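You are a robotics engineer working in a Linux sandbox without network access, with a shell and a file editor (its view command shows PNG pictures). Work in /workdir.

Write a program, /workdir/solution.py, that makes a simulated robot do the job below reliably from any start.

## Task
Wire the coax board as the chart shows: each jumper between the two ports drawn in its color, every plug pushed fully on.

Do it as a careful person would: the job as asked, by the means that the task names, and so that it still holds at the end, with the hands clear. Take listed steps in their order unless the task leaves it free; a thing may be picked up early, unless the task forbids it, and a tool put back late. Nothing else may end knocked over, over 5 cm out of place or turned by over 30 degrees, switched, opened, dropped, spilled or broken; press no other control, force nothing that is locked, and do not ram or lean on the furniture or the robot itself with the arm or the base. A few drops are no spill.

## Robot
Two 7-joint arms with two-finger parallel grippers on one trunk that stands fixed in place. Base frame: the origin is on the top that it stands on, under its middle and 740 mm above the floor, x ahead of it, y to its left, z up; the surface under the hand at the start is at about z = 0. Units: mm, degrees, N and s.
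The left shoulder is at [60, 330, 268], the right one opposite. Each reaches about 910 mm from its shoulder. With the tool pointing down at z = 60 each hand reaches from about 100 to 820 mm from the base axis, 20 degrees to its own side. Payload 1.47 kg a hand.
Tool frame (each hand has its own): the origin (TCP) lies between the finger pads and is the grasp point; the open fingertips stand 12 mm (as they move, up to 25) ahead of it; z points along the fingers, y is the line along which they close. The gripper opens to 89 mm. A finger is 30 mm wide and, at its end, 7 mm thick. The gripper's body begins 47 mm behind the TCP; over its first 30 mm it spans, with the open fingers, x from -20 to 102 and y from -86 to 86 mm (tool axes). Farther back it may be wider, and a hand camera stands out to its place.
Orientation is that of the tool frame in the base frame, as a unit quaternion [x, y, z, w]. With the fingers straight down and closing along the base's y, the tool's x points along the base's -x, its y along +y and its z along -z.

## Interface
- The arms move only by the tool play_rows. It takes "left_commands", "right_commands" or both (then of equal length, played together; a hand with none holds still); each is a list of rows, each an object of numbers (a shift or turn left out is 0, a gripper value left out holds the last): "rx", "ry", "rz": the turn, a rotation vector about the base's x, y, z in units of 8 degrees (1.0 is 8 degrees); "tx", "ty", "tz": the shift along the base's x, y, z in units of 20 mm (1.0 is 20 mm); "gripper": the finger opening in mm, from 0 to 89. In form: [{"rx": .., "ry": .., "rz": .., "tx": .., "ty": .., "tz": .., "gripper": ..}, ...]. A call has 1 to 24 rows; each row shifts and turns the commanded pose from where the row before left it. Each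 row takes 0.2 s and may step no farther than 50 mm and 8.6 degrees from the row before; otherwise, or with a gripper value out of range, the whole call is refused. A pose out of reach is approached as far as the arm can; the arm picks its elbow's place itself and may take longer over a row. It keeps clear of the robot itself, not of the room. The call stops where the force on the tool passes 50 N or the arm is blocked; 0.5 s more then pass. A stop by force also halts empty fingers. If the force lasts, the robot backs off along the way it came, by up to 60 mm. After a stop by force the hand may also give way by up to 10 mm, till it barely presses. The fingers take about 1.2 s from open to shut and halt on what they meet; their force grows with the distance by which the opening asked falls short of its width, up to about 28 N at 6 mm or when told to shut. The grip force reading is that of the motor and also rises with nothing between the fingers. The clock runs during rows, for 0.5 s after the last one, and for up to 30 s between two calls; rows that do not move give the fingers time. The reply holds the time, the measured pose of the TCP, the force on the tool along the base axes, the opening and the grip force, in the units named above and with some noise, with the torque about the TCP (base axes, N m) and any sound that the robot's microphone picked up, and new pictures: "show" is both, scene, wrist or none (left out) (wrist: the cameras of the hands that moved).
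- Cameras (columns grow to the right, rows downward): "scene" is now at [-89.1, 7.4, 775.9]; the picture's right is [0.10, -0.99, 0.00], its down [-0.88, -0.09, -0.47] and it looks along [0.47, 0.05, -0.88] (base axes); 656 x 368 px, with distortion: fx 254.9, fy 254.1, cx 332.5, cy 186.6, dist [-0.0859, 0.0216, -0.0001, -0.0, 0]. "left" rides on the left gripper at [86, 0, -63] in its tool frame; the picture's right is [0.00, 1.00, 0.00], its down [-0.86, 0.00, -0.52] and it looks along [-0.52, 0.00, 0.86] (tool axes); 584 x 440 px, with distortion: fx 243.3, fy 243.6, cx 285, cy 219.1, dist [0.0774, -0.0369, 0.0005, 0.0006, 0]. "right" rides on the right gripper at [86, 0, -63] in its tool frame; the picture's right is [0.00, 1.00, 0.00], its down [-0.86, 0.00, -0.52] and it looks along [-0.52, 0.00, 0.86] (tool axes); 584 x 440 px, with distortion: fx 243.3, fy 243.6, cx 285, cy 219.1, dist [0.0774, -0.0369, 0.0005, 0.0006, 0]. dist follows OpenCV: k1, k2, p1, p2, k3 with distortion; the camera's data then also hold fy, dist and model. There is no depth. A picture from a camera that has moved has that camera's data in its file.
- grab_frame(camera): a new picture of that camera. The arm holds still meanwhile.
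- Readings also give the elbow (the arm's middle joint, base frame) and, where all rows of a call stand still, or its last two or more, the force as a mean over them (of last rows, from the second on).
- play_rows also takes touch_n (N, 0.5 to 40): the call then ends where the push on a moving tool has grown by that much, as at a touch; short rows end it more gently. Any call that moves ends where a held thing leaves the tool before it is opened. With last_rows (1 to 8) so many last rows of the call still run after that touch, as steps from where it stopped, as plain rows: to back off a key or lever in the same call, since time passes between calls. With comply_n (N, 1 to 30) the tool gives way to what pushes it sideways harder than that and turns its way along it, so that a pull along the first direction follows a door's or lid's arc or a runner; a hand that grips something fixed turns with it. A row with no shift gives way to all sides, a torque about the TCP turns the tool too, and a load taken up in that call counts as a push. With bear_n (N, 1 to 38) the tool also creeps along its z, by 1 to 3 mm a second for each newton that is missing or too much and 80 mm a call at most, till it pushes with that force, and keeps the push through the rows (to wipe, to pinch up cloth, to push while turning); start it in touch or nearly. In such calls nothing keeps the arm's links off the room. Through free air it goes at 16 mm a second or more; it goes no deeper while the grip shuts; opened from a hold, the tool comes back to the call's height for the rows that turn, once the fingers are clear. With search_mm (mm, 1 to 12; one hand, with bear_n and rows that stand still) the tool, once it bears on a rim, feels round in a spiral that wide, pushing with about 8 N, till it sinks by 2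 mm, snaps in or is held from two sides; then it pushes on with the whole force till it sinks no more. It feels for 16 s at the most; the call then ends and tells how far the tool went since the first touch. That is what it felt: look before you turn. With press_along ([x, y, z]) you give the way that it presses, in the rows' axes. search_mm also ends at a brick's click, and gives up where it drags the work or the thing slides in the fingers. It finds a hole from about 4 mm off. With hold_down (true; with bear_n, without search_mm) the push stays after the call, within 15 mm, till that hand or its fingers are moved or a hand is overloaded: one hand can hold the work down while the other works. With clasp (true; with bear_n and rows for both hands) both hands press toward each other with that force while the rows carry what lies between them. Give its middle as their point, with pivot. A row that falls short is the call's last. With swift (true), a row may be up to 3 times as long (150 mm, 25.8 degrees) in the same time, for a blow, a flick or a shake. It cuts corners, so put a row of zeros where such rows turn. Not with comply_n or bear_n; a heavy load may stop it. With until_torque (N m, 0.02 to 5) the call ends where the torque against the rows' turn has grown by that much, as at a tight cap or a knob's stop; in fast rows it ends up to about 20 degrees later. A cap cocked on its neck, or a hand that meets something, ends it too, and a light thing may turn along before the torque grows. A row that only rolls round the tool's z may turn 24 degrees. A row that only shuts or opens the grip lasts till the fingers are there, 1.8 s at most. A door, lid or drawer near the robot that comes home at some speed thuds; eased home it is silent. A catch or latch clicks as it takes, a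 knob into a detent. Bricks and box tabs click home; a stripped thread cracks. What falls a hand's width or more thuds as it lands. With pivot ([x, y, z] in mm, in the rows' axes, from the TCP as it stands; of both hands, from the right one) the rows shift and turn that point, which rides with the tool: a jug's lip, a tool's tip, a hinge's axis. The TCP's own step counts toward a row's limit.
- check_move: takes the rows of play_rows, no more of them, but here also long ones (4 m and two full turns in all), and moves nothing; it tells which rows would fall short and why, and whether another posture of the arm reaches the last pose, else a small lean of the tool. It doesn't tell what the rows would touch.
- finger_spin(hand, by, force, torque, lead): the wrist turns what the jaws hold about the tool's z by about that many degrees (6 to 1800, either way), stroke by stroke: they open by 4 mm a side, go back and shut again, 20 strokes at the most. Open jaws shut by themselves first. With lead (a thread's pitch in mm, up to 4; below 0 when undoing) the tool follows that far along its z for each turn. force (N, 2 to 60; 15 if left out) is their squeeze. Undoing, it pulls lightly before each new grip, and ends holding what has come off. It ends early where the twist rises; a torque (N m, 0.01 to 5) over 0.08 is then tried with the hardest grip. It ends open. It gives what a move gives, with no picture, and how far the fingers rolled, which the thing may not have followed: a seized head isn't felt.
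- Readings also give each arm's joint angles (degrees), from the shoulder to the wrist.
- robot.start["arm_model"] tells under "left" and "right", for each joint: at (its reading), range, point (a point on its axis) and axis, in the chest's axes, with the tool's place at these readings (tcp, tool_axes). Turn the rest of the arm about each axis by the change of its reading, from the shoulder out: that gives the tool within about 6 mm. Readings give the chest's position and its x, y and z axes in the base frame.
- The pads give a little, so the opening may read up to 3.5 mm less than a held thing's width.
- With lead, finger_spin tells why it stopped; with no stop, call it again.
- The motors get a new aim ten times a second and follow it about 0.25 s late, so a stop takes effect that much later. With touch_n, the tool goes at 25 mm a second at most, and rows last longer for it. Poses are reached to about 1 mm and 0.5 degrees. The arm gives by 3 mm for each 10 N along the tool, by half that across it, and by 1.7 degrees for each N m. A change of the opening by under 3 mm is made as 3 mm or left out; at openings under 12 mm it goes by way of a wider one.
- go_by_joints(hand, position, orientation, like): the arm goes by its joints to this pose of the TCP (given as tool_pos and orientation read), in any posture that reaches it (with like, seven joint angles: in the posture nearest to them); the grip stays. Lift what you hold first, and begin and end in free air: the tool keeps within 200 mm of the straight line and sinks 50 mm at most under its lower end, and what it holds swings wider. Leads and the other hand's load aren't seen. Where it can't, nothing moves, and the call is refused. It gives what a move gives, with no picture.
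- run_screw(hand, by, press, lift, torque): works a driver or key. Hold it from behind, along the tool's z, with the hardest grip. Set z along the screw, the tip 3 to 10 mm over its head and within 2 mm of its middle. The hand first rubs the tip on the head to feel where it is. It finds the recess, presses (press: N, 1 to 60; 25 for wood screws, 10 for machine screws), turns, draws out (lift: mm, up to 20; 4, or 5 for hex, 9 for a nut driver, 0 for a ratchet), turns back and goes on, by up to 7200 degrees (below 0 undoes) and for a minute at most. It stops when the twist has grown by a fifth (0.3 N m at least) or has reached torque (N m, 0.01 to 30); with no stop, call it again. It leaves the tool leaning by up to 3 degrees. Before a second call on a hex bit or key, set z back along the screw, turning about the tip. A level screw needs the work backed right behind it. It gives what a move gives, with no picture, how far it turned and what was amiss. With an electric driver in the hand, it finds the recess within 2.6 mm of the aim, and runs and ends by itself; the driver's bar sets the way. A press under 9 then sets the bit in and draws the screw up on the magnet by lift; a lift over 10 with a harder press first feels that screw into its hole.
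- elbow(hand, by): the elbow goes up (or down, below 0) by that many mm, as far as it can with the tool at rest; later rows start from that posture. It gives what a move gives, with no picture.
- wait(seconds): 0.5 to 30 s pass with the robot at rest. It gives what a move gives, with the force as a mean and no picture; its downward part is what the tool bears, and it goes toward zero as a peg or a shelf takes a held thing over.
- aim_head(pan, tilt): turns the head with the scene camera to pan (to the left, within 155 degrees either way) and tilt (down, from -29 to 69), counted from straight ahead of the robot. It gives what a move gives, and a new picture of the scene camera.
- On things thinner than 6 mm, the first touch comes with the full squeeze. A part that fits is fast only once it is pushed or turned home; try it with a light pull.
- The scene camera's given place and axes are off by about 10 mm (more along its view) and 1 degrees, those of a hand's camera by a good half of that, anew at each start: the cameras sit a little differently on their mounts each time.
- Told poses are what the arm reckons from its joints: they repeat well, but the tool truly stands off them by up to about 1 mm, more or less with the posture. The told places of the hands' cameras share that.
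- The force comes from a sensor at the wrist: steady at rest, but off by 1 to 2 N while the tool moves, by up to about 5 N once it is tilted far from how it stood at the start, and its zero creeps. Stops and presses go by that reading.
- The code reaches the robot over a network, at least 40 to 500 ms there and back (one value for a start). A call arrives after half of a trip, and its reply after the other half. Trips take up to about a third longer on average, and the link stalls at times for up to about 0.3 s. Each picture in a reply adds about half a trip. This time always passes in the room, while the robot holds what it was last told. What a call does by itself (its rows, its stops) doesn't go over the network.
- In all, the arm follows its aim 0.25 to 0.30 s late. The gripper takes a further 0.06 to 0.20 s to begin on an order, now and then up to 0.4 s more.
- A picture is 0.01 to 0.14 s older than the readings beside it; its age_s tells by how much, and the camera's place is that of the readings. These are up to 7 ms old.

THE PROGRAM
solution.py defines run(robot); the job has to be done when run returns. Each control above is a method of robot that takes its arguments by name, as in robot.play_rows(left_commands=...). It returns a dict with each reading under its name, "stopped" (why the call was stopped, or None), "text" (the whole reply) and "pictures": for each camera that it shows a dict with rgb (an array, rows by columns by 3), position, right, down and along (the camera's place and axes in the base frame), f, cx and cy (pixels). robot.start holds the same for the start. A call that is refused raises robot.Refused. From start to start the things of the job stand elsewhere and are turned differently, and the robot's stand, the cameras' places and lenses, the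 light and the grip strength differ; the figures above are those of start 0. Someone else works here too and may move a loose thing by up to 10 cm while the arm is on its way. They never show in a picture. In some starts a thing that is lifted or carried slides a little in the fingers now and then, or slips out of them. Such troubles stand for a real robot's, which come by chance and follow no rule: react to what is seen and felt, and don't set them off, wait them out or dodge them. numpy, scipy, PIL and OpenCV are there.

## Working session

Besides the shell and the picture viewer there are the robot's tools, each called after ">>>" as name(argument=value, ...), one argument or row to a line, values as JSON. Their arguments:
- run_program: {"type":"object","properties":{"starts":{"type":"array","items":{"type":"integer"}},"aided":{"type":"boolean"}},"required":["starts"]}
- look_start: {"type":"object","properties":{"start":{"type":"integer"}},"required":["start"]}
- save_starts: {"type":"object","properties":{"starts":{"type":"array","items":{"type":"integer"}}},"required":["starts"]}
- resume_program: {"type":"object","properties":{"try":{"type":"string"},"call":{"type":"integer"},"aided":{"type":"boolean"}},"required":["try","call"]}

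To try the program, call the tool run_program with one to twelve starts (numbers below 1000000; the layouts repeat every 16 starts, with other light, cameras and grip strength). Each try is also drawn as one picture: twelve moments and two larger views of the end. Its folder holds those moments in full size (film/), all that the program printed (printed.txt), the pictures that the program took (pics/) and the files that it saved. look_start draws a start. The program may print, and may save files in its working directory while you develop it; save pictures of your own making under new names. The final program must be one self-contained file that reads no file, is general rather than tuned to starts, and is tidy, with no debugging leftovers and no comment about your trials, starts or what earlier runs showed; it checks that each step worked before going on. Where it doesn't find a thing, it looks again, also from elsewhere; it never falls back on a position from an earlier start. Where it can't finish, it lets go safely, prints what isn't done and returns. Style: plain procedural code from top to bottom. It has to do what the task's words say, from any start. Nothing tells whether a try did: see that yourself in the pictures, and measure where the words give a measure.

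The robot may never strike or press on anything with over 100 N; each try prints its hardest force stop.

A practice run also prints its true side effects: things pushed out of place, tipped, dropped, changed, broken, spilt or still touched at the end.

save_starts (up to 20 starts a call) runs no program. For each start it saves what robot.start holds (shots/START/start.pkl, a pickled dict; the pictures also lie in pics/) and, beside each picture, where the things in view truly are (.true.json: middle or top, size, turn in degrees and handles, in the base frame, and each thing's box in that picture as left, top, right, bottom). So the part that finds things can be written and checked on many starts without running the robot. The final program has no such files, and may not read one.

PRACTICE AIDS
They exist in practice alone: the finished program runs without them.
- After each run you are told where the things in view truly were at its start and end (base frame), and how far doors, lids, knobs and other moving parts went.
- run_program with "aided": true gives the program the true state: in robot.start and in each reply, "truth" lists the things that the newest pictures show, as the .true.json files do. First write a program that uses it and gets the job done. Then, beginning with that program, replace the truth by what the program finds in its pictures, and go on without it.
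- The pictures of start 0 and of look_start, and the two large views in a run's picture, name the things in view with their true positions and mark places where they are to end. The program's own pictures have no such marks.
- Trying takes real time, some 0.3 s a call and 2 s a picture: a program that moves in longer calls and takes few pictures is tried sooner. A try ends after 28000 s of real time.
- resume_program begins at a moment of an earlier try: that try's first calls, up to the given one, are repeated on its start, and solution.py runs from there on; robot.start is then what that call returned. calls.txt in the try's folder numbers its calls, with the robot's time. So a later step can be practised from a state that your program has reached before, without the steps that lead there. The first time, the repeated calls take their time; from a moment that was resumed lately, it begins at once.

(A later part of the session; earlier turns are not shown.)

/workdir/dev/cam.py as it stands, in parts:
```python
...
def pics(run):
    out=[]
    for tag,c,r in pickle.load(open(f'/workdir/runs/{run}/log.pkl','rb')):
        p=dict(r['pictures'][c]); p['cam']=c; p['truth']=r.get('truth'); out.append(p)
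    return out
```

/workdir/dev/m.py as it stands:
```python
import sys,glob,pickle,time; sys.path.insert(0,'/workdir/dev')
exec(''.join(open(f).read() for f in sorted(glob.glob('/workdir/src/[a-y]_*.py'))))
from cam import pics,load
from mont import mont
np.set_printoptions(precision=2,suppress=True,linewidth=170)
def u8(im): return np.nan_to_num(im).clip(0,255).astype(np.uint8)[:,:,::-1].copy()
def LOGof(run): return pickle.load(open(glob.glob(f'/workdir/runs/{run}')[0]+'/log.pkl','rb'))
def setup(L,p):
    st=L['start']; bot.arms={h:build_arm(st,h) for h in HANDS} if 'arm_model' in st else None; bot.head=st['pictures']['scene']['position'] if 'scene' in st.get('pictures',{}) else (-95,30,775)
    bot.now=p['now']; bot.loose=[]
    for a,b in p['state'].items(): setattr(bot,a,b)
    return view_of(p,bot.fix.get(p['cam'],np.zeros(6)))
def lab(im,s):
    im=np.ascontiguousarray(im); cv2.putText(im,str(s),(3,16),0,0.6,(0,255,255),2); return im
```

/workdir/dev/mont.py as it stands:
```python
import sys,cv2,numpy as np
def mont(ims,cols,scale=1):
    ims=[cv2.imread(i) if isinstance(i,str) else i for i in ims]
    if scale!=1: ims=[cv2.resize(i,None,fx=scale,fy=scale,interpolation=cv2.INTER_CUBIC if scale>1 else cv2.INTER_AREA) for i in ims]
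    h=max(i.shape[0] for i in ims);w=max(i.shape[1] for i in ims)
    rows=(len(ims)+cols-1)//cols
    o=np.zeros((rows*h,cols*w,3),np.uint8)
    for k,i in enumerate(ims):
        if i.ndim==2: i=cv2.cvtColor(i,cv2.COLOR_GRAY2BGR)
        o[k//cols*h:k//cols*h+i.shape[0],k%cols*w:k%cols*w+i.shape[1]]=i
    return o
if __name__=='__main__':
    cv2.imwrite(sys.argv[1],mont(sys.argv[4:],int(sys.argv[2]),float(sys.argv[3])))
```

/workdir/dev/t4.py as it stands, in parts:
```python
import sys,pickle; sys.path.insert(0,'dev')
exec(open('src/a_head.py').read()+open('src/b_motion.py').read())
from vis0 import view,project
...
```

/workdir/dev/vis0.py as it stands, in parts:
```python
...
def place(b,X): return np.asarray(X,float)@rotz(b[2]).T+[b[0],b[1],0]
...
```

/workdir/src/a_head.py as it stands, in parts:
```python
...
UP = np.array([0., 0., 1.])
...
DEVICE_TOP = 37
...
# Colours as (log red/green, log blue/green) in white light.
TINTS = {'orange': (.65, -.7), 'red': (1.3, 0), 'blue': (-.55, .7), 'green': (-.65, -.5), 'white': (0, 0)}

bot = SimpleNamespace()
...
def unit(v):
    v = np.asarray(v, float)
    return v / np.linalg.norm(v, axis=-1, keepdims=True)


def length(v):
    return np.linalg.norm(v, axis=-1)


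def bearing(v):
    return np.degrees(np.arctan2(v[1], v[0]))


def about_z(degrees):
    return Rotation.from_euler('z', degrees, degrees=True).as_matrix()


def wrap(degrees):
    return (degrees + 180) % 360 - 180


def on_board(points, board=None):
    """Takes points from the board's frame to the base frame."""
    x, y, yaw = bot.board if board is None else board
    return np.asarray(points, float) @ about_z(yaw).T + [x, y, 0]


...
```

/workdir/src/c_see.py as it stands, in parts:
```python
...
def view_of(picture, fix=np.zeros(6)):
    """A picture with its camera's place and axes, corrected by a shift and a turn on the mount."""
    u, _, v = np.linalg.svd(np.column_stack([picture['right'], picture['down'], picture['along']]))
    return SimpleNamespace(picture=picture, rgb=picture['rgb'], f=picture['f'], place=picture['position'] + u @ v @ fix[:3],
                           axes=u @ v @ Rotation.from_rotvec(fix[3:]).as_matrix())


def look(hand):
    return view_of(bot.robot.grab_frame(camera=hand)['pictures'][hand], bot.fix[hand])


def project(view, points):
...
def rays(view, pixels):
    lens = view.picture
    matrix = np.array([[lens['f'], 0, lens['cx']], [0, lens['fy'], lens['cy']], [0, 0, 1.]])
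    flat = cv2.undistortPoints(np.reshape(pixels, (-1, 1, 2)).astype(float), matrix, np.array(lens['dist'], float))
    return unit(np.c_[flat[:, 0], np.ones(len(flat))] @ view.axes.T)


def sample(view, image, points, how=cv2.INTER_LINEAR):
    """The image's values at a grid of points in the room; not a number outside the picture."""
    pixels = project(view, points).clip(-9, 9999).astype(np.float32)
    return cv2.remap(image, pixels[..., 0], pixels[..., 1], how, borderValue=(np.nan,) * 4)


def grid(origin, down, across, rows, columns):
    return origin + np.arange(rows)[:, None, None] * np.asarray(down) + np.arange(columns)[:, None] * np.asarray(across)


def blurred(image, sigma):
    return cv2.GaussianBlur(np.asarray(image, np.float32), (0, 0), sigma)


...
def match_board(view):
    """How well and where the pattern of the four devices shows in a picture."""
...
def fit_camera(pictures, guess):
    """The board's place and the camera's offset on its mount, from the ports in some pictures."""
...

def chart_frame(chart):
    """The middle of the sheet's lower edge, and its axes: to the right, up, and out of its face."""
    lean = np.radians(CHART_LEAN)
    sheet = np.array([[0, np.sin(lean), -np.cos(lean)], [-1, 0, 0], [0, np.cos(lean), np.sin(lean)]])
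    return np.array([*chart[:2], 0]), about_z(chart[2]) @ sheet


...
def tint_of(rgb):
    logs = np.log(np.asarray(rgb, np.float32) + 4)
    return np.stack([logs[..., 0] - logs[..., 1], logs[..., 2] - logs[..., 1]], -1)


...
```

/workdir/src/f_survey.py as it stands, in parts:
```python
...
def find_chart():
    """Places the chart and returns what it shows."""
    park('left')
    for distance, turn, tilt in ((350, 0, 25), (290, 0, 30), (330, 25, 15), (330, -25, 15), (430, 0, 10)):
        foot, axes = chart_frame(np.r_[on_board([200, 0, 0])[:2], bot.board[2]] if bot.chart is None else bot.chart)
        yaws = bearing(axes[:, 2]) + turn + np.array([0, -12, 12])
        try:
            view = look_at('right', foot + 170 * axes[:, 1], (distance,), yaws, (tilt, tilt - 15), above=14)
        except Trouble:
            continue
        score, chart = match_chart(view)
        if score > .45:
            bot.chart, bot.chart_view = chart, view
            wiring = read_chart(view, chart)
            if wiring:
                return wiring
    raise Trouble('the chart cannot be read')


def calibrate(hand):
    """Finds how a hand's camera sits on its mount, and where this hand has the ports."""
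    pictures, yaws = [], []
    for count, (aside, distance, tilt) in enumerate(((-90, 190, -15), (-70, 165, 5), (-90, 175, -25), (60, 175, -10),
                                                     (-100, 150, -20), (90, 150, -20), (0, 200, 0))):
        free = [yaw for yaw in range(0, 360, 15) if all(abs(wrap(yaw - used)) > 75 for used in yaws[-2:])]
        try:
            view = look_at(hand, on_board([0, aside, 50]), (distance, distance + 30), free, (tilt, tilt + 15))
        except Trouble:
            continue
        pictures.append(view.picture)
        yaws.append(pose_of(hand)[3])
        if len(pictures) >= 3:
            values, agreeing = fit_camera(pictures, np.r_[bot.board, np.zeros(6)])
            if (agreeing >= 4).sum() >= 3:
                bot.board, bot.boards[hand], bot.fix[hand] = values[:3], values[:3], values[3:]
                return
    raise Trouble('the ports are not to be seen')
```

View /workdir/dev/a.png

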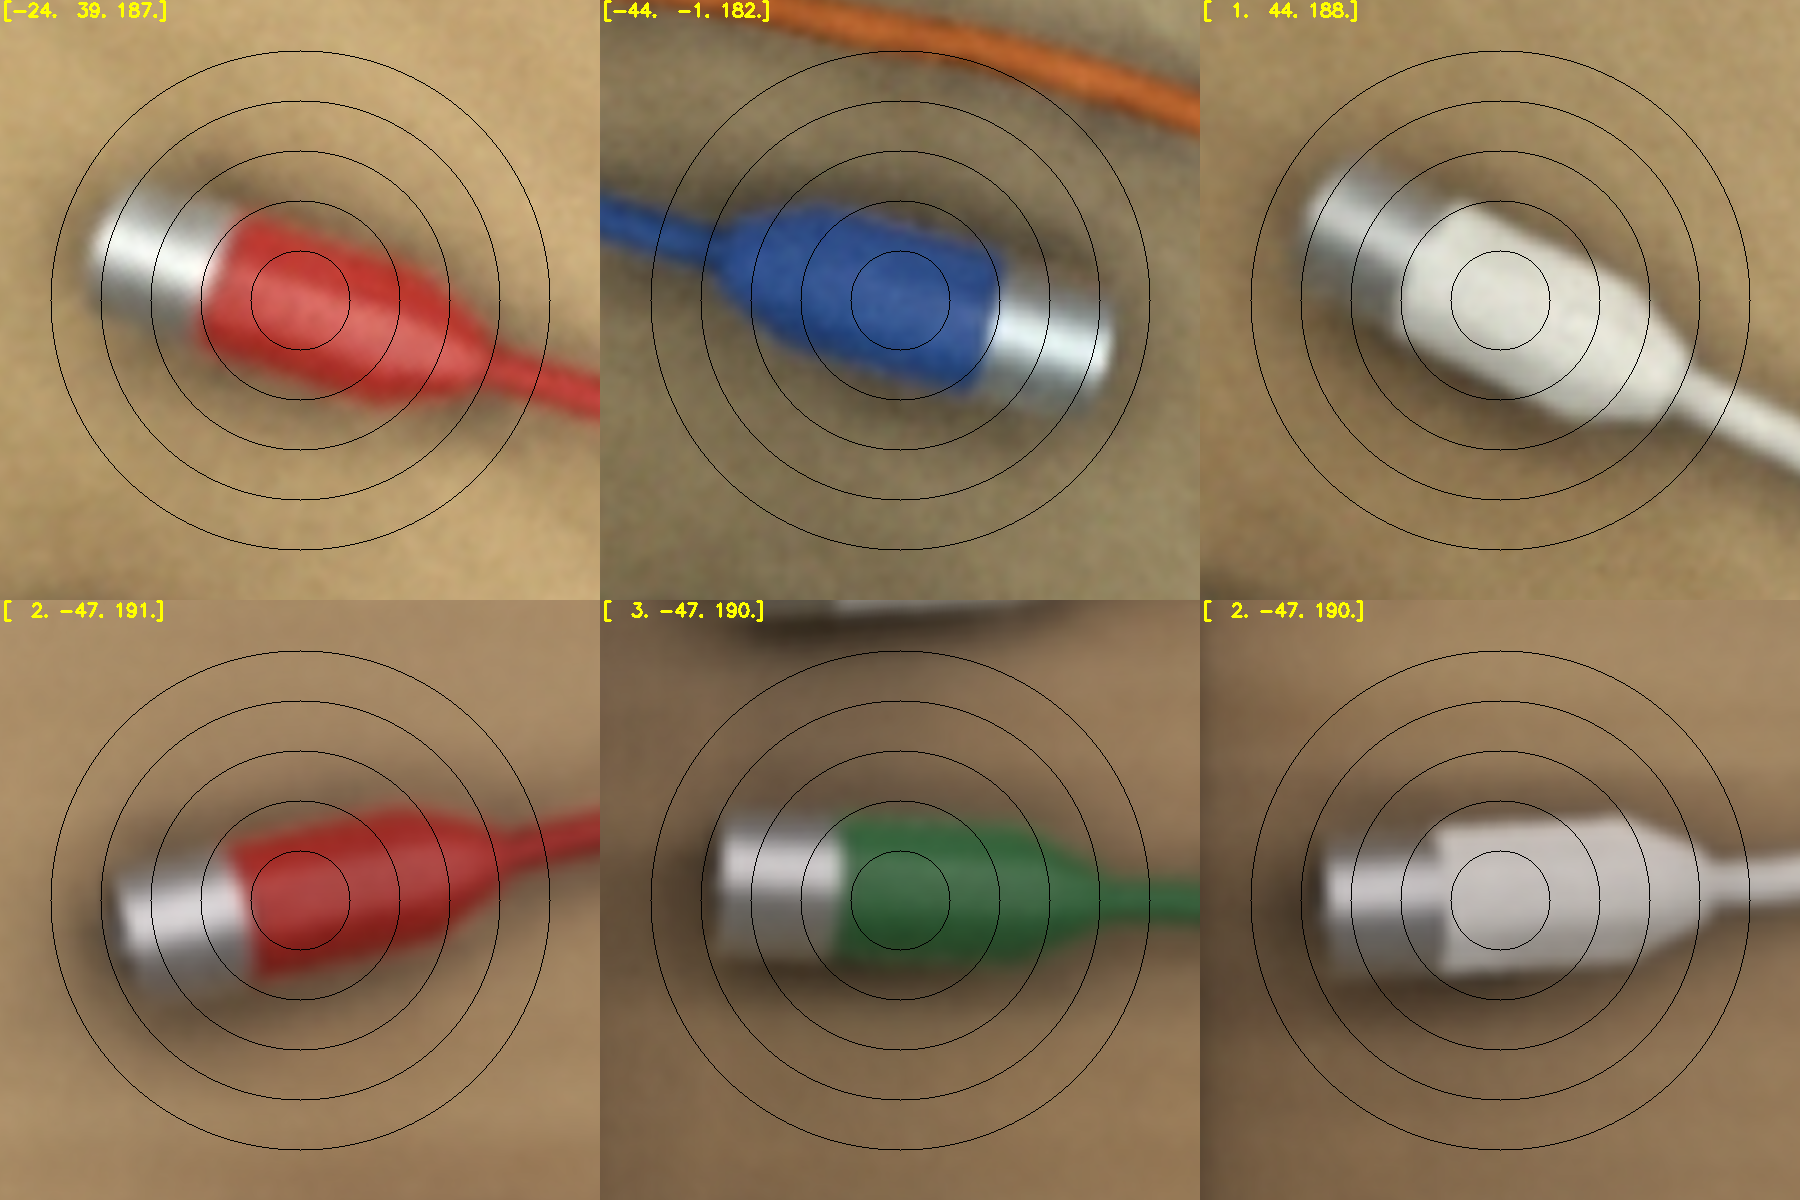

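```bash
cd /workdir && python3 - <<'EOF'
s=open('src/a_head.py').read()
s=s.replace("TINTS = {'orange': (.65, -.7), 'red': (1.3, 0), 'blue': (-.55, .7), 'green': (-.65, -.5), 'white': (0, 0)}\n",
'''TINTS = {'orange': (.6, -.56), 'red': (.9, 0), 'blue': (-.39, .54), 'green': (-.53, -.38), 'white': (0, 0)}

# A plug's radius along its axis, from the mouth: metal sleeve, coloured boot, cone, cable.
SLEEVE = 11.5
PROFILE = ((0, 30, 38, 38.1), (7.4, 7.4, 3.5, 2.25))
''')
open('src/a_head.py','w').write(s)
s=open('src/c_see.py').read()
s=s.replace('''    return view_of(bot.robot.grab_frame(camera=hand)['pictures'][hand], bot.fix[hand])
''','''    view = view_of(bot.robot.grab_frame(camera=hand)['pictures'][hand], bot.fix[hand])
    view.white = bot.white[hand]
    return view
''')
s=s.replace('''def chart_frame(chart):''','''def white_of(views):
    """The tint that the white top of the room outlets has in a camera."""
    top = on_board(grid(np.array([32, -170, DEVICE_TOP]), (4, 0, 0), (0, 4, 0), 15, 55))
    seen = np.concatenate([sample(view, view.rgb.astype(np.float32), top).reshape(-1, 3) for view in views])
    return np.median(tint_of(seen[seen.sum(1) > np.nanmedian(seen.sum(1))]), 0)


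def chart_frame(chart):''')
open('src/c_see.py','w').write(s)
EOF
cat > src/d_plug.py <<'EOF'
# ---------------------------------------------------------------- plugs

def likeness(view, colour):
    """How much each pixel looks like a jumper of that colour, from 0 to 1."""
    rgb = blurred(view.rgb, .6)
    tint, light = tint_of(rgb) - view.white, rgb.mean(2)
    if colour == 'white':
        wood = length(tint - (.17, -.25)) < .12
        usual = np.median(light[wood]) if wood.any() else np.median(light)
        like = ((.27 - length(tint)) / .13).clip(0, 1) * ((light / usual - .55) / .45).clip(0, 1)
    else:
        tint, wanted = tint - (.08, -.12), np.subtract(TINTS[colour], (.08, -.12))
        turn = np.abs(wrap(np.degrees(np.arctan2(tint[..., 1], tint[..., 0])) - bearing(wanted)))
        least, fan = {'orange': (.3, 27), 'red': (.2, 29)}.get(colour, (.15, 50))
        like = (((length(tint) - least) / (.75 * length(wanted) - least)).clip(0, 1) * ((fan - turn) / 10).clip(0, 1)
                * (rgb.max(2) / 25).clip(0, 1))
    return like.astype(np.float32)


def blobs(view, like, distance):
    """The lines of sight to patches that have the size of a plug's boot at that distance."""
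    size = 4.5 * view.f / distance
    response = blurred(like, size) - blurred(like, 2.5 * size)
    tops = (response == cv2.dilate(response, np.ones((2 * int(size) + 3,) * 2))) & (response > .16)
    pixels = np.argwhere(tops)[np.argsort(-response[tops])][:40, ::-1]
    return rays(view, pixels) if len(pixels) else np.zeros((0, 3))


def plug_match(view, like, mouths, axes):
    """How well plugs with these mouths and axes (from mouth to cable) fit the picture."""
    groups = ([(s, w) for s in (15, 19, 23, 27, 31) for w in (-4.5, 0, 4.5)],
              [(s, 0) for s in (40, 43, 46, 49, 52)],
              [(s, w) for s in (13, 18, 23, 28) for w in (-10.5, 10.5)],
              [(s, w) for s in (42, 47, 52) for w in (-6.5, 6.5)],
              [(s, w) for s in (-3, 1, 5) for w in (-5, 5)])
    across = unit(np.cross(axes, mouths - view.place))
    boot, cable, beside, behind, ahead = (
        np.nan_to_num(sample(view, like, mouths[:, None] + s * axes[:, None] + w * across[:, None])).mean(1)
        for s, w in (np.array(group, float).T[..., None] for group in groups))
    return .7 * (boot - np.maximum(beside, .5 * ahead)) + .3 * (cable - behind) - .15 * ahead


def outline(view, plug):
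    """Points on a plug's outline as a camera sees it, with their outward normals and weights."""
    sight = unit(view.place - plug.mouth - 20 * plug.axis)
    facing = unit(sight - sight @ plug.axis * plug.axis)
    across = np.cross(plug.axis, facing)
    s = np.tile(np.r_[13.5:29:1.5, 32:37:1.5, 41:49:1.5], 2)[:, None]
    side = np.repeat([-1, 1], len(s) // 2)[:, None]
    slope = np.where((s > 30) & (s < 38), -.49, 0)
    lift = (slope * (plug.axis @ sight) / (facing @ sight)).clip(-.9, .9)
    outward = side * np.sqrt(1 - lift ** 2) * across + lift * facing
    angle = np.radians(np.arange(40, 141, 12.5))[:, None]
    rim = np.cos(angle) * across + np.sin(angle) * facing
    rim_normal = np.cross(np.cross(plug.axis, rim), sight)
    points = plug.mouth + np.r_[s * plug.axis + np.interp(s, *PROFILE) * outward, SLEEVE * plug.axis + 7.4 * rim]
    normals = np.r_[outward - slope * plug.axis, -rim_normal * np.sign(rim_normal @ plug.axis)[:, None]]
    lines = unit(points - view.place)
    return points, unit(normals - lines * (normals * lines).sum(1)[:, None]), np.r_[np.where(s[:, 0] > 38, .5, 1), np.ones(len(rim))]


def edges(view, like, points, normals, search):
    """How far out along each normal the plug's edge is, and how plainly it shows."""
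    steps = np.arange(-search - .5, search + .6, .25)
    line = points[:, None] + steps[:, None] * normals[:, None]
    inside = np.nan_to_num(sample(view, like, line, cv2.INTER_CUBIC))
    plain = (inside[:, :len(steps) // 2].max(1) - inside[:, len(steps) // 2:].min(1)).clip(0, 1)
    if search < 2:
        rgb = np.nan_to_num(sample(view, view.rgb.astype(np.float32), line, cv2.INTER_CUBIC))
        inside = (rgb * (rgb[:, :3].mean(1) - rgb[:, -3:].mean(1))[:, None]).sum(2)
    fall = (inside[:, :-4] - inside[:, 4:]).clip(0)
    fall = (fall - .7 * fall.max(1, keepdims=True)).clip(0) + 1e-9
    return fall @ steps[2:-2] / fall.sum(1), plain


def fit_plug(views, likes, guess, holds=(), searches=(3.5, 2.5, 1.75, 1.75, 1.75)):
    """Moves a plug till its outline lies on the edges in the pictures.

    holds are (direction, place along the axis, weight): the plug is to stay there as guessed.
    """
    plug = SimpleNamespace(mouth=guess.mouth, axis=guess.axis)
    for search in searches:
        rows, offsets, weights = [], [], []
        for k, (view, like) in enumerate(zip(views, likes)):
            points, normals, weight = outline(view, plug)
            offset, plain = edges(view, like, points, normals, search)
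            fatter = np.outer(np.ones(len(points)), np.arange(len(views)) == k)
            rows.append(np.c_[normals, np.cross(points - plug.mouth, normals), fatter])
            offsets.append(offset)
            weights.append(weight * plain)
        rows, offsets, weights = map(np.concatenate, (rows, offsets, weights))
        prior, wanted = list(np.diag([.01] * 3 + [.3] * 3 + [.7] * len(views))), [0] * (6 + len(views))
        for direction, s, weight in holds:
            prior.append(weight * np.r_[direction, np.cross(s * plug.axis, direction), np.zeros(len(views))])
            wanted.append(weight * (guess.mouth + s * guess.axis - plug.mouth - s * plug.axis) @ direction)
        errors = offsets
        for spread_mm in (2, .8, .4, .3):
            trust = weights / np.hypot(1, errors / spread_mm)
            change = np.linalg.lstsq(np.r_[rows * trust[:, None], prior], np.r_[offsets * trust, wanted], rcond=None)[0]
            errors = offsets - rows @ change
        plug.mouth, plug.axis = plug.mouth + change[:3], unit(plug.axis + np.cross(change[3:6], plug.axis))
    plug.middle = plug.mouth + 19 * plug.axis
    plug.fit = np.mean((weights > .15) & (np.abs(errors) < .6))
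    plug.match = min(plug_match(view, like, plug.mouth[None], plug.axis[None])[0] for view, like in zip(views, likes))
    return plug


def best_guess(views, likes, middle, axes):
    """The plug, among these axes, that best explains a blob."""
    axes = np.tile(axes, (3, 1))
    mouths = middle - np.repeat([19, 22, 25], len(axes) // 3)[:, None] * axes
    match = np.mean([plug_match(view, like, mouths, axes) for view, like in zip(views, likes)], 0)
    return SimpleNamespace(mouth=mouths[match.argmax()], axis=axes[match.argmax()], match=match.max())


def behind_chart(view, place):
    foot, axes = chart_frame(bot.chart)
    eye, point = (view.place - foot) @ axes, (place - foot) @ axes
    across, up, _ = eye + (point - eye) * eye[2] / (eye[2] - point[2])
    return eye[2] * point[2] < 0 and abs(across) < 215 and -5 < up < 315


def lying_plugs(view, colour):
    """The plugs of a colour that one picture shows, taken to lie on the table; the plainest first."""
    like, found = likeness(view, colour), []
    flat = np.array([about_z(yaw)[0] for yaw in range(0, 360, 10)])
    for line in blobs(view, like, view.place[2] * 1.15):
        middle = view.place + line * (7.4 - view.place[2]) / min(line[2], -1e-3)
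        if line[2] > -.45 or behind_chart(view, middle):
            continue
        guess = best_guess([view], [like], middle, flat)
        if guess.match > .25:
            found.append(fit_plug([view], [like], guess, holds=((UP, 0, 9), (UP, 30, 9))))
    return sorted((plug for plug in found if plug.match > .35 and plug.fit > .5), key=lambda plug: -plug.match)


def plugs_in(views, colour, near, within):
    """The plugs of a colour that two or more pictures show about a place; the plainest first."""
    likes, found = [likeness(view, colour) for view in views], []
    first, second = (blobs(views[k], likes[k], length(near - views[k].place)) for k in (0, -1))
    k = np.arange(300) + .5
    axes = np.c_[np.sin(np.arccos(1 - k / 150))[:, None] * np.c_[np.cos(2.4 * k), np.sin(2.4 * k)], 1 - k / 150]
    for a in first:
        for b in second:
            s, t = np.linalg.lstsq(np.c_[a, -b], views[-1].place - views[0].place, rcond=None)[0]
            ends = views[0].place + s * a, views[-1].place + t * b
            if min(s, t) > 60 and length(ends[0] - ends[1]) < 7 and length(ends[0] - near) < within:
                guess = best_guess(views, likes, (ends[0] + ends[1]) / 2, axes)
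                if guess.match > .25:
                    found.append(fit_plug(views, likes, guess))
    return sorted((plug for plug in found if plug.match > .3 and plug.fit > .5), key=lambda plug: -plug.match)


EOF
python3 - <<'EOF'
s=open('/workdir/src/f_survey.py').read()
s=s.replace('''                bot.board, bot.boards[hand], bot.fix[hand] = values[:3], values[:3], values[3:]
''','''                bot.board, bot.boards[hand], bot.fix[hand] = values[:3], values[:3], values[3:]
                bot.white[hand] = white_of([view_of(picture, values[3:]) for picture in pictures])
''')
s=s.replace("((-90, 190, -15), (-70, 165, 5), (-90, 175, -25), (60, 175, -10),\n                                                     (-100, 150, -20), (90, 150, -20), (0, 200, 0))",
"((100, 180, -5), (0, 175, 15), (-100, 175, 5), (-80, 160, -20),\n                                                     (90, 150, -20), (-100, 150, -10), (0, 200, 0))")
s=s.replace("(tilt, tilt - 15), above=14)","(tilt, tilt - 15))")
open('/workdir/src/f_survey.py','w').write(s)
EOF
cat >> dev/m.py <<'EOF'
def draw_plug(im,v,plug,sc=1,col=(255,0,255)):
    for u in project(v,outline(v,plug)[0]): cv2.circle(im,tuple(np.round((u+.5)*sc).astype(int).tolist()),1,col,-1)
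def crop(v,plug,half=30,sc=4):
    im=cv2.resize(u8(v.rgb),None,fx=sc,fy=sc,interpolation=cv2.INTER_CUBIC); draw_plug(im,v,plug,sc)
    u=project(v,plug.mouth+22*plug.axis)*sc; r=int(half*v.f/length(v.place-plug.mouth)*sc)
    return cv2.resize(cv2.getRectSubPix(im,(2*r,2*r),tuple(map(float,u))),(300,300),interpolation=cv2.INTER_AREA)
EOF
cat > dev/t9.py <<'EOF'
from m import *
def test(v,truth,key):
    out=[]
    for col in TINTS:
        T=[np.array(t['centre'],float) for t in truth if t['name']==col+' coax plug']
        F=lying_plugs(v,col)
        for f in F:
            e=min([f.middle-t for t in T],key=length,default=np.ones(3)*99)
            out.append(f"{col[0]}:{f.match:.2f}/{f.fit:.2f}/"+(f"{length(e[:2]):.1f}" if length(e)<8 else f"FALSE{np.round(f.middle[:2])}"))
        for t in T:
            u=project(v,t)
            if not any(length(f.middle-t)<8 for f in F) and 15<u[0]<570 and 15<u[1]<275 and length(t-v.place)<1.9*v.place[2]: out.append(f"MISS{col}{np.round(u)}")
    print(key,int(v.place[2]),*out)
for run in ('012_start0','012_start13'):
    L=LOGof(run)
    for k,p in enumerate(L['pics']):
        if not p['tag']: continue
        v=setup(L,p); v.white=white_of([view_of(q,bot.fix[p['cam']]) for q in L['pics'] if q['cam']==p['cam'] and not q['tag']][-3:])
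        t=time.time(); test(v,p['truth'],(run[4:],k))
for s in (3,5,6,8,10):
    P=pics(f'009_start{s}')
    T=[t for p in P for t in p['truth'] if 'chart' in t['name']][0]
    yaw=T['yaw']+90; bot.chart=np.r_[np.array(T['centre'][:2])-96.5*about_z(yaw)[:2,0],yaw]
    for cam,k0,ks in (('left',8,(1,8)),('right',3,(0,2))):
        g,n=fit_camera([p for p in P if p['cam']==cam],np.r_[match_board(view_of(P[k0]))[1],np.zeros(6)]); bot.board=g[:3]
        for k in ks:
            v=view_of(P[k],g[3:]); v.white=white_of([view_of(P[k0],g[3:])]); test(v,P[k]['truth'],(s,k))
EOF
time python3 dev/t9.py
```

```text
('start0', 4) 365 o:1.00/0.90/1.7 o:0.97/0.90/2.6 o:0.51/0.57/FALSE[141. -93.] b:1.00/0.96/1.6 b:0.98/1.00/1.7 w:0.43/0.63/FALSE[170. -36.] w:0.41/0.65/FALSE[-26.  54.]
('start0', 5) 163 o:0.95/0.86/1.4 o:0.95/0.98/0.9 b:0.87/0.88/0.6 b:0.87/0.96/0.6
('start0', 6) 189 o:0.98/1.00/1.7 o:0.98/1.00/1.7 o:0.97/0.92/2.1 b:1.00/1.00/1.2 b:1.00/1.00/1.1 w:0.38/0.53/FALSE[333. 136.]
('start0', 10) 428 r:0.83/0.71/3.3 r:0.81/0.86/3.6 g:0.90/0.88/4.1 g:0.86/0.92/3.4 w:0.72/0.63/7.6 w:0.71/0.61/FALSE[411. 230.] w:0.64/0.63/7.1 w:0.57/0.57/FALSE[662. 541.] w:0.56/0.55/FALSE[578. 384.] w:0.54/0.59/FALSE[433. 333.]
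('start0', 11) 195 w:0.84/0.71/6.1 w:0.72/0.53/FALSE[443. 121.] MISSwhite[282. 190.]
('start0', 12) 194 r:1.00/1.00/0.3 r:1.00/1.00/0.6 w:0.98/0.75/4.7 w:0.91/0.84/3.5 w:0.54/0.61/FALSE[470. 224.]
('start0', 13) 194 g:1.00/0.86/0.3 g:0.99/0.94/0.8 w:0.82/0.65/2.2 w:0.82/0.65/2.1
('start13', 4) 392 o:0.98/0.90/0.9 o:0.92/0.86/0.5 b:0.96/0.86/0.9 b:0.96/0.88/1.0 b:0.95/0.84/0.7 w:0.68/0.61/FALSE[ -1. 445.] w:0.43/0.53/FALSE[410. -26.] w:0.38/0.57/FALSE[390. 402.]
('start13', 5) 189 o:1.00/0.98/0.7 o:1.00/0.98/0.4 b:0.93/0.94/1.3 b:0.89/0.90/0.7 w:0.44/0.51/FALSE[413. -23.]
('start13', 6) 189 b:1.00/1.00/0.6 b:1.00/1.00/0.7
('start13', 10) 431 r:0.91/1.00/0.6 r:0.89/1.00/0.3 g:0.90/0.80/0.8 g:0.90/0.78/0.8 g:0.87/0.86/0.1 g:0.87/0.86/0.1 w:0.81/0.59/FALSE[323. 310.] w:0.80/0.55/FALSE[323. 310.] w:0.76/0.55/7.7 w:0.56/0.59/FALSE[266. 312.] w:0.54/0.59/FALSE[266. 338.] w:0.48/0.51/FALSE[343. 359.] w:0.37/0.67/FALSE[266. 398.] MISSwhite[332. 145.]
('start13', 11) 197 r:0.87/0.86/1.0 r:0.56/0.51/FALSE[220. 556.] MISSred[409. 258.] g:1.00/0.98/0.9 g:1.00/0.96/1.3 w:0.89/0.92/0.7 w:0.83/0.82/1.4
('start13', 12) 198 r:1.00/1.00/0.2 r:1.00/1.00/0.3 g:0.95/0.65/0.2 g:0.88/0.57/4.3 w:0.90/0.57/FALSE[379. 498.] w:0.86/0.53/8.0 w:0.85/0.61/FALSE[381. 476.] w:0.83/0.61/FALSE[333. 473.] MISSwhite[61. 96.]
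('start13', 13) 197 r:0.87/0.92/0.8 r:0.86/0.86/0.9 g:1.00/0.84/0.5 g:1.00/1.00/1.1 w:0.77/0.51/6.8 w:0.72/0.51/6.6 w:0.53/0.51/FALSE[388. 383.]
(3, 1) 478 r:1.00/0.88/1.9 r:1.00/0.86/1.9 g:0.90/0.90/0.9 g:0.89/0.92/0.2 w:0.83/0.86/1.1 w:0.80/0.61/5.8 w:0.78/0.51/FALSE[283. 308.] w:0.68/0.75/3.3 w:0.63/0.55/FALSE[283. 383.]
(3, 8) 389 o:0.86/0.76/1.3 o:0.86/0.73/1.3 o:0.86/0.73/1.3 o:0.85/0.78/1.2 b:0.95/0.96/1.2 b:0.95/0.96/1.1 b:0.94/0.98/1.4 g:0.93/0.96/1.6 g:0.92/0.98/2.2 w:0.69/0.67/FALSE[280. 326.] w:0.41/0.61/FALSE[341. 392.] MISSwhite[490. 131.] MISSwhite[494. 159.]
(3, 0) 479 o:0.99/0.96/1.5 o:0.99/0.96/1.5 o:0.99/0.96/1.4 o:0.99/0.80/2.0 b:0.87/0.88/2.8 b:0.85/0.84/3.1 g:0.48/0.51/7.9 w:0.62/0.65/FALSE[286. 415.] w:0.55/0.53/FALSE[231. 399.] w:0.51/0.51/FALSE[210. 369.] w:0.43/0.61/FALSE[230. 343.]
(3, 2) 478 o:0.89/0.67/2.8 r:0.90/0.88/3.2 r:0.89/0.88/3.2 r:0.89/0.88/3.2 r:0.88/0.86/3.5 b:0.91/0.98/2.0 b:0.91/0.96/2.0 b:0.88/0.86/2.5 b:0.88/0.88/2.5 g:0.61/0.71/3.5 g:0.60/0.63/4.3 w:0.78/0.53/FALSE[281. 328.] w:0.72/0.57/FALSE[282. 403.] w:0.57/0.57/FALSE[335. 533.] w:0.55/0.61/3.8 w:0.54/0.55/5.7 w:0.50/0.55/FALSE[274. 615.] w:0.43/0.59/FALSE[296.  16.] w:0.36/0.53/FALSE[281. 392.]
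(5, 1) 478 r:0.65/0.51/1.0 b:0.71/0.78/2.2 g:0.82/0.84/1.2 g:0.73/0.76/1.4 w:0.82/0.51/FALSE[141. 895.] w:0.82/0.55/7.2 w:0.79/0.51/FALSE[330. 500.] w:0.75/0.59/FALSE[280. 309.] w:0.75/0.51/FALSE[280. 309.] w:0.62/0.59/FALSE[281. 384.] w:0.60/0.51/FALSE[281. 373.] w:0.59/0.51/FALSE[281. 374.] w:0.51/0.55/FALSE[225. 396.] MISSwhite[262. 117.]
(5, 8) 389 b:0.89/0.92/1.8 b:0.88/0.86/2.0 g:0.86/0.75/1.6 g:0.86/0.90/2.1 w:0.88/0.82/1.3 w:0.75/0.53/7.0 w:0.72/0.57/6.5 w:0.67/0.71/FALSE[279. 327.] w:0.53/0.53/FALSE[279. 403.] w:0.49/0.57/FALSE[340. 394.]
(5, 0) 481 o:1.00/0.98/1.5 o:1.00/0.98/1.5 o:0.37/0.51/FALSE[143.  11.] b:0.90/0.96/2.7 b:0.84/0.96/2.6 g:0.71/0.78/5.0 g:0.67/0.65/5.3 w:0.59/0.63/FALSE[228. 392.] w:0.58/0.51/FALSE[284. 415.] w:0.40/0.57/FALSE[288. 168.] w:0.38/0.51/FALSE[381.  13.]
(5, 2) 481 r:0.87/0.90/2.6 r:0.87/0.90/2.6 MISSred[505.  39.] b:0.95/0.84/2.2 b:0.91/0.86/2.0 g:0.74/0.78/2.4 g:0.73/0.76/2.6 w:0.92/0.80/2.3 w:0.88/0.75/2.4 w:0.80/0.65/FALSE[280. 328.] w:0.76/0.57/FALSE[280. 335.] w:0.65/0.55/3.2 w:0.43/0.55/FALSE[279. 392.] w:0.38/0.51/FALSE[342. 188.]
(6, 1) 488 r:1.00/1.00/0.7 r:1.00/1.00/0.7 r:0.99/0.92/0.9 r:0.99/0.90/0.9 g:0.82/0.78/1.4 g:0.78/0.86/1.2 w:0.81/0.63/FALSE[281. 308.] w:0.71/0.61/5.9 w:0.67/0.59/FALSE[282. 385.] w:0.58/0.51/FALSE[281. 373.] w:0.49/0.65/FALSE[226. 396.] w:0.43/0.53/FALSE[501. 474.] MISSwhite[263. 147.]
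(6, 8) 398 r:0.95/0.94/0.7 r:0.95/0.94/0.7 r:0.95/0.94/0.7 r:0.91/0.92/1.1 r:0.91/0.92/1.1 r:0.91/0.92/1.1 b:0.95/1.00/1.3 b:0.95/1.00/1.3 b:0.95/1.00/1.3 b:0.95/0.98/1.9 b:0.95/0.98/1.9 g:0.78/0.76/1.3 g:0.77/0.65/1.3 w:0.75/0.88/0.8 w:0.65/0.59/FALSE[359. 625.] w:0.44/0.59/FALSE[341. 393.] MISSwhite[459. 141.]
(6, 0) 474 o:1.00/1.00/1.9 o:1.00/1.00/1.9 b:0.92/0.88/1.4 b:0.88/0.92/1.8 b:0.88/0.92/1.8 b:0.69/0.59/4.9 g:0.43/0.53/4.0 MISSgreen[533. 249.] w:0.61/0.55/FALSE[285. 424.] w:0.47/0.51/FALSE[339. 195.] w:0.40/0.51/FALSE[238.  35.]
(6, 2) 473 r:0.91/0.88/1.1 r:0.87/0.73/1.1 b:0.99/1.00/2.4 b:0.99/1.00/2.4 b:0.69/0.51/7.1 g:0.53/0.53/3.8 g:0.44/0.53/4.5 w:0.71/0.51/FALSE[324. 619.] w:0.65/0.51/FALSE[326. 613.] w:0.63/0.55/FALSE[280. 404.] MISSwhite[437. 179.] MISSwhite[436. 188.]
(8, 1) 481 r:1.00/1.00/1.3 r:1.00/0.98/1.3 b:0.75/0.69/4.1 g:0.86/0.90/1.3 g:0.83/0.86/1.6 w:0.79/0.61/FALSE[284. 310.] w:0.79/0.57/FALSE[284. 309.] w:0.77/0.59/5.8 w:0.68/0.51/FALSE[284. 385.] w:0.67/0.59/FALSE[136. 896.] w:0.44/0.53/FALSE[208. 360.] MISSwhite[241. 145.]
(8, 8) 392 b:0.89/0.96/1.9 b:0.89/0.90/1.5 g:0.81/0.84/1.6 g:0.78/0.82/2.3 w:0.77/0.53/7.8 w:0.74/0.53/7.9 w:0.46/0.57/FALSE[341. 394.]
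(8, 0) 488 o:1.00/0.98/2.0 o:1.00/0.98/2.0 o:1.00/1.00/1.7 o:1.00/1.00/1.7 b:0.85/1.00/1.9 b:0.82/0.98/2.7 w:0.61/0.65/FALSE[228. 390.] w:0.40/0.53/FALSE[353.  12.] w:0.36/0.53/FALSE[284. 373.]
(8, 2) 487 r:0.91/0.92/2.8 r:0.91/0.92/2.8 r:0.64/0.67/3.4 r:0.62/0.53/5.3 b:0.96/0.80/0.8 b:0.91/0.90/1.8 g:0.71/0.61/2.6 g:0.68/0.73/2.9 w:0.92/0.76/2.5 w:0.92/0.78/2.5 w:0.88/0.80/1.8 w:0.76/0.59/FALSE[280. 328.] w:0.76/0.53/FALSE[280. 406.] w:0.74/0.51/FALSE[281. 337.] w:0.71/0.51/5.5 w:0.38/0.55/FALSE[280. 393.]
(10, 1) 494 r:1.00/0.88/1.5 r:1.00/0.90/1.5 r:0.97/1.00/1.0 r:0.97/1.00/1.0 g:0.79/0.82/1.4 g:0.78/0.90/1.1 w:0.80/0.53/FALSE[338. 309.] w:0.79/0.59/FALSE[337. 309.] w:0.78/0.61/6.2 w:0.69/0.57/FALSE[281. 358.] w:0.67/0.55/FALSE[337. 374.] w:0.63/0.59/FALSE[281. 336.] w:0.61/0.51/FALSE[353. 469.] w:0.60/0.51/FALSE[281. 286.] w:0.59/0.65/FALSE[281. 396.] w:0.54/0.59/FALSE[259. 352.] w:0.50/0.57/FALSE[281. 304.] w:0.36/0.53/FALSE[308. 391.] MISSwhite[241. 153.]
(10, 8) 405 o:0.95/0.96/1.3 o:0.95/0.96/1.3 o:0.95/0.96/1.3 r:0.93/0.94/1.0 r:0.92/0.96/1.4 r:0.92/0.96/1.4 r:0.92/0.96/1.4 b:0.90/0.90/2.0 b:0.86/0.86/1.6 g:0.80/0.88/0.4 g:0.79/0.82/0.1 w:0.89/0.80/0.4 w:0.80/0.65/FALSE[335. 325.] w:0.79/0.53/7.8 w:0.73/0.63/FALSE[335. 403.] w:0.72/0.55/6.5 w:0.66/0.57/FALSE[335. 333.] w:0.48/0.55/FALSE[256. 354.] w:0.43/0.51/FALSE[386.  -8.] w:0.42/0.55/FALSE[335. 390.]
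(10, 0) 490 o:1.00/0.96/4.2 o:1.00/1.00/4.4 o:0.68/0.51/6.8 o:0.67/0.53/7.5 b:0.85/0.90/4.9 b:0.84/0.94/4.4 g:0.59/0.65/FALSE[541. 462.] g:0.58/0.67/FALSE[494. 462.] MISSgreen[542. 221.] MISSgreen[531. 239.] w:0.79/0.73/FALSE[401. 484.] w:0.74/0.57/FALSE[398. 497.] w:0.65/0.59/FALSE[292. 390.] w:0.63/0.51/FALSE[347. 352.] w:0.46/0.51/FALSE[480. 370.] w:0.45/0.53/FALSE[347. 400.] w:0.37/0.61/FALSE[387. -11.]
(10, 2) 490 o:0.98/1.00/2.0 o:0.98/1.00/2.0 r:0.91/0.92/6.2 r:0.90/0.90/7.8 b:0.93/0.92/3.6 b:0.93/0.90/3.6 b:0.90/0.88/4.2 b:0.90/0.90/4.2 g:0.67/0.76/FALSE[536. 464.] g:0.67/0.69/FALSE[489. 464.] MISSgreen[376. 227.] MISSgreen[367. 243.] w:0.90/0.80/7.2 w:0.86/0.82/6.8 w:0.86/0.82/6.8 w:0.71/0.53/FALSE[339. 402.] w:0.69/0.61/7.6 w:0.60/0.59/FALSE[281. 311.] w:0.60/0.53/FALSE[282. 381.] w:0.54/0.63/FALSE[283. 412.] w:0.50/0.59/FALSE[262. 362.] w:0.39/0.53/FALSE[281. 331.]
real	0m22.083s
user	0m21.423s
sys	0m0.764s
```

```bash
cd /workdir && python3 - <<'EOF'
s=open('src/d_plug.py').read()
s=s.replace('''        like = ((.27 - length(tint)) / .13).clip(0, 1) * ((light / usual - .55) / .45).clip(0, 1)
''','''        neutral = ((.27 - length(tint)) / .12).clip(0, 1) * ((light / usual - .4) / .25).clip(0, 1)
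        brightest = cv2.dilate(blurred(light * neutral, 1.5), np.ones((15, 15)))
        like = neutral * ((light / (brightest + 1) - .55) / .25).clip(0, 1)
''')
a=s.index("    groups = ("); b=s.index("    across = unit(np.cross(axes, mouths")
s=s[:a]+'''    groups = ([(s, w) for s in (14.5, 18, 23, 28) for w in (-5, 0, 5)] + [(32, -3), (32, 3), (35, 0)],
              [(s, 0) for s in (40, 43, 46, 49, 52)],
              [(s, w) for s in (13, 18, 23, 28) for w in (-10.5, 10.5)] + [(35, -8), (35, 8)],
              [(s, w) for s in (41, 43, 47, 52) for w in (-5.5, 5.5)],
              [(s, w) for s in (-3, 3, 7) for w in (-5.5, 5.5)])
'''+s[b:]
s=s.replace("    return .7 * (boot - np.maximum(beside, .5 * ahead)) + .3 * (cable - behind) - .15 * ahead","    return .7 * boot + .3 * cable - .7 * beside - .6 * behind - .35 * ahead")
s=s.replace('''    axes = np.tile(axes, (3, 1))
    mouths = middle - np.repeat([19, 22, 25], len(axes) // 3)[:, None] * axes
''','''    mouths = (middle - np.arange(12, 29, 2)[:, None, None] * axes).reshape(-1, 3)
    axes = np.tile(axes, (9, 1))
''')
s=s.replace('''def behind_chart(''','''def plainest(plugs):
    """The plugs that fit well, the plainest first, and each only once."""
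    kept = []
    for plug in sorted(plugs, key=lambda plug: -plug.match - plug.fit):
        if plug.match > .35 and plug.fit > .6 and all(length(plug.middle - other.middle) > 12 for other in kept):
            kept.append(plug)
    return kept


def behind_chart(''')
s=s.replace("    return sorted((plug for plug in found if plug.match > .35 and plug.fit > .5), key=lambda plug: -plug.match)","    return plainest(found)")
s=s.replace("    return sorted((plug for plug in found if plug.match > .3 and plug.fit > .5), key=lambda plug: -plug.match)","    return plainest(found)")
open('src/d_plug.py','w').write(s)
s=open('dev/t9.py').read().replace("for col in TINTS:","for col in ['white']:")
open('dev/t9.py','w').write(s)
EOF
python3 dev/t9.py
```

```text
('start0', 4) 365 w:0.59/0.75/FALSE[-29.  55.] w:0.44/0.67/FALSE[-221.  -29.] w:0.41/0.61/FALSE[-212.   54.]
('start0', 5) 163
('start0', 6) 189
('start0', 10) 428 w:0.89/0.92/1.0 w:0.74/0.90/1.2
('start0', 11) 195 w:0.99/0.94/0.5 w:0.97/0.96/0.2
('start0', 12) 194 w:0.87/0.88/3.2 w:0.83/0.71/3.5
('start0', 13) 194
('start13', 4) 392
('start13', 5) 189
('start13', 6) 189
('start13', 10) 431 w:0.92/0.94/0.1 w:0.85/0.94/0.2
('start13', 11) 197 w:1.00/0.94/0.6 w:0.96/0.94/0.7
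('start13', 12) 198 w:1.00/0.94/0.6 w:0.97/0.94/0.2
('start13', 13) 197 w:0.89/0.92/0.8 w:0.83/0.82/0.8
(3, 1) 478 w:0.99/0.96/1.4 w:0.97/0.96/1.8 w:0.49/0.61/FALSE[283. 308.]
(3, 8) 389 w:0.98/0.82/2.5 w:0.96/0.76/1.5 w:0.54/0.67/FALSE[280. 326.]
(3, 0) 479 w:0.36/0.69/FALSE[ 292. -113.] w:0.40/0.65/FALSE[286. 415.]
(3, 2) 478 w:0.77/0.73/2.9 w:0.74/0.71/3.3
(5, 1) 478 w:0.99/0.92/0.7 w:0.99/0.88/1.3 w:0.38/0.63/FALSE[224. 312.]
(5, 8) 389 w:0.93/0.92/1.0 w:0.88/0.90/1.6 w:0.51/0.73/FALSE[279. 328.]
(5, 0) 481 w:0.36/0.73/FALSE[ 468. -148.] w:0.37/0.65/FALSE[425.  37.]
(5, 2) 481 w:0.92/0.88/2.8 w:0.90/0.75/2.6 w:0.48/0.67/FALSE[280. 328.]
(6, 1) 488 w:0.96/0.94/1.4 w:0.96/0.84/1.9 w:0.37/0.61/FALSE[226. 396.]
(6, 8) 398 w:0.89/0.92/0.9 w:0.89/0.69/1.1 w:0.48/0.69/FALSE[280. 327.]
(6, 0) 474
(6, 2) 473 w:0.80/0.71/0.7 w:0.80/0.71/1.2 w:0.57/0.61/FALSE[324. 625.]
(8, 1) 481 w:1.00/0.96/0.4 w:0.98/0.96/0.9 w:0.50/0.61/FALSE[284. 310.]
(8, 8) 392 w:0.96/0.90/1.5 w:0.98/0.82/1.2 w:0.44/0.67/FALSE[280. 326.] w:0.36/0.61/FALSE[279. 402.]
(8, 0) 488 w:0.39/0.63/FALSE[228. 391.]
(8, 2) 487 w:0.94/0.86/2.6 w:0.95/0.84/2.3
(10, 1) 494 w:0.96/0.94/1.9 w:0.94/0.94/1.0 w:0.49/0.61/FALSE[259. 359.]
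(10, 8) 405 w:0.97/0.88/1.3 w:0.97/0.80/0.2 w:0.61/0.69/FALSE[335. 325.]
(10, 0) 490 w:0.77/0.73/FALSE[401. 484.] w:0.42/0.75/FALSE[387. -11.] w:0.43/0.69/FALSE[292. 390.] w:0.36/0.61/FALSE[420. 318.]
(10, 2) 490 w:0.93/0.82/6.8 w:0.94/0.80/7.4
```

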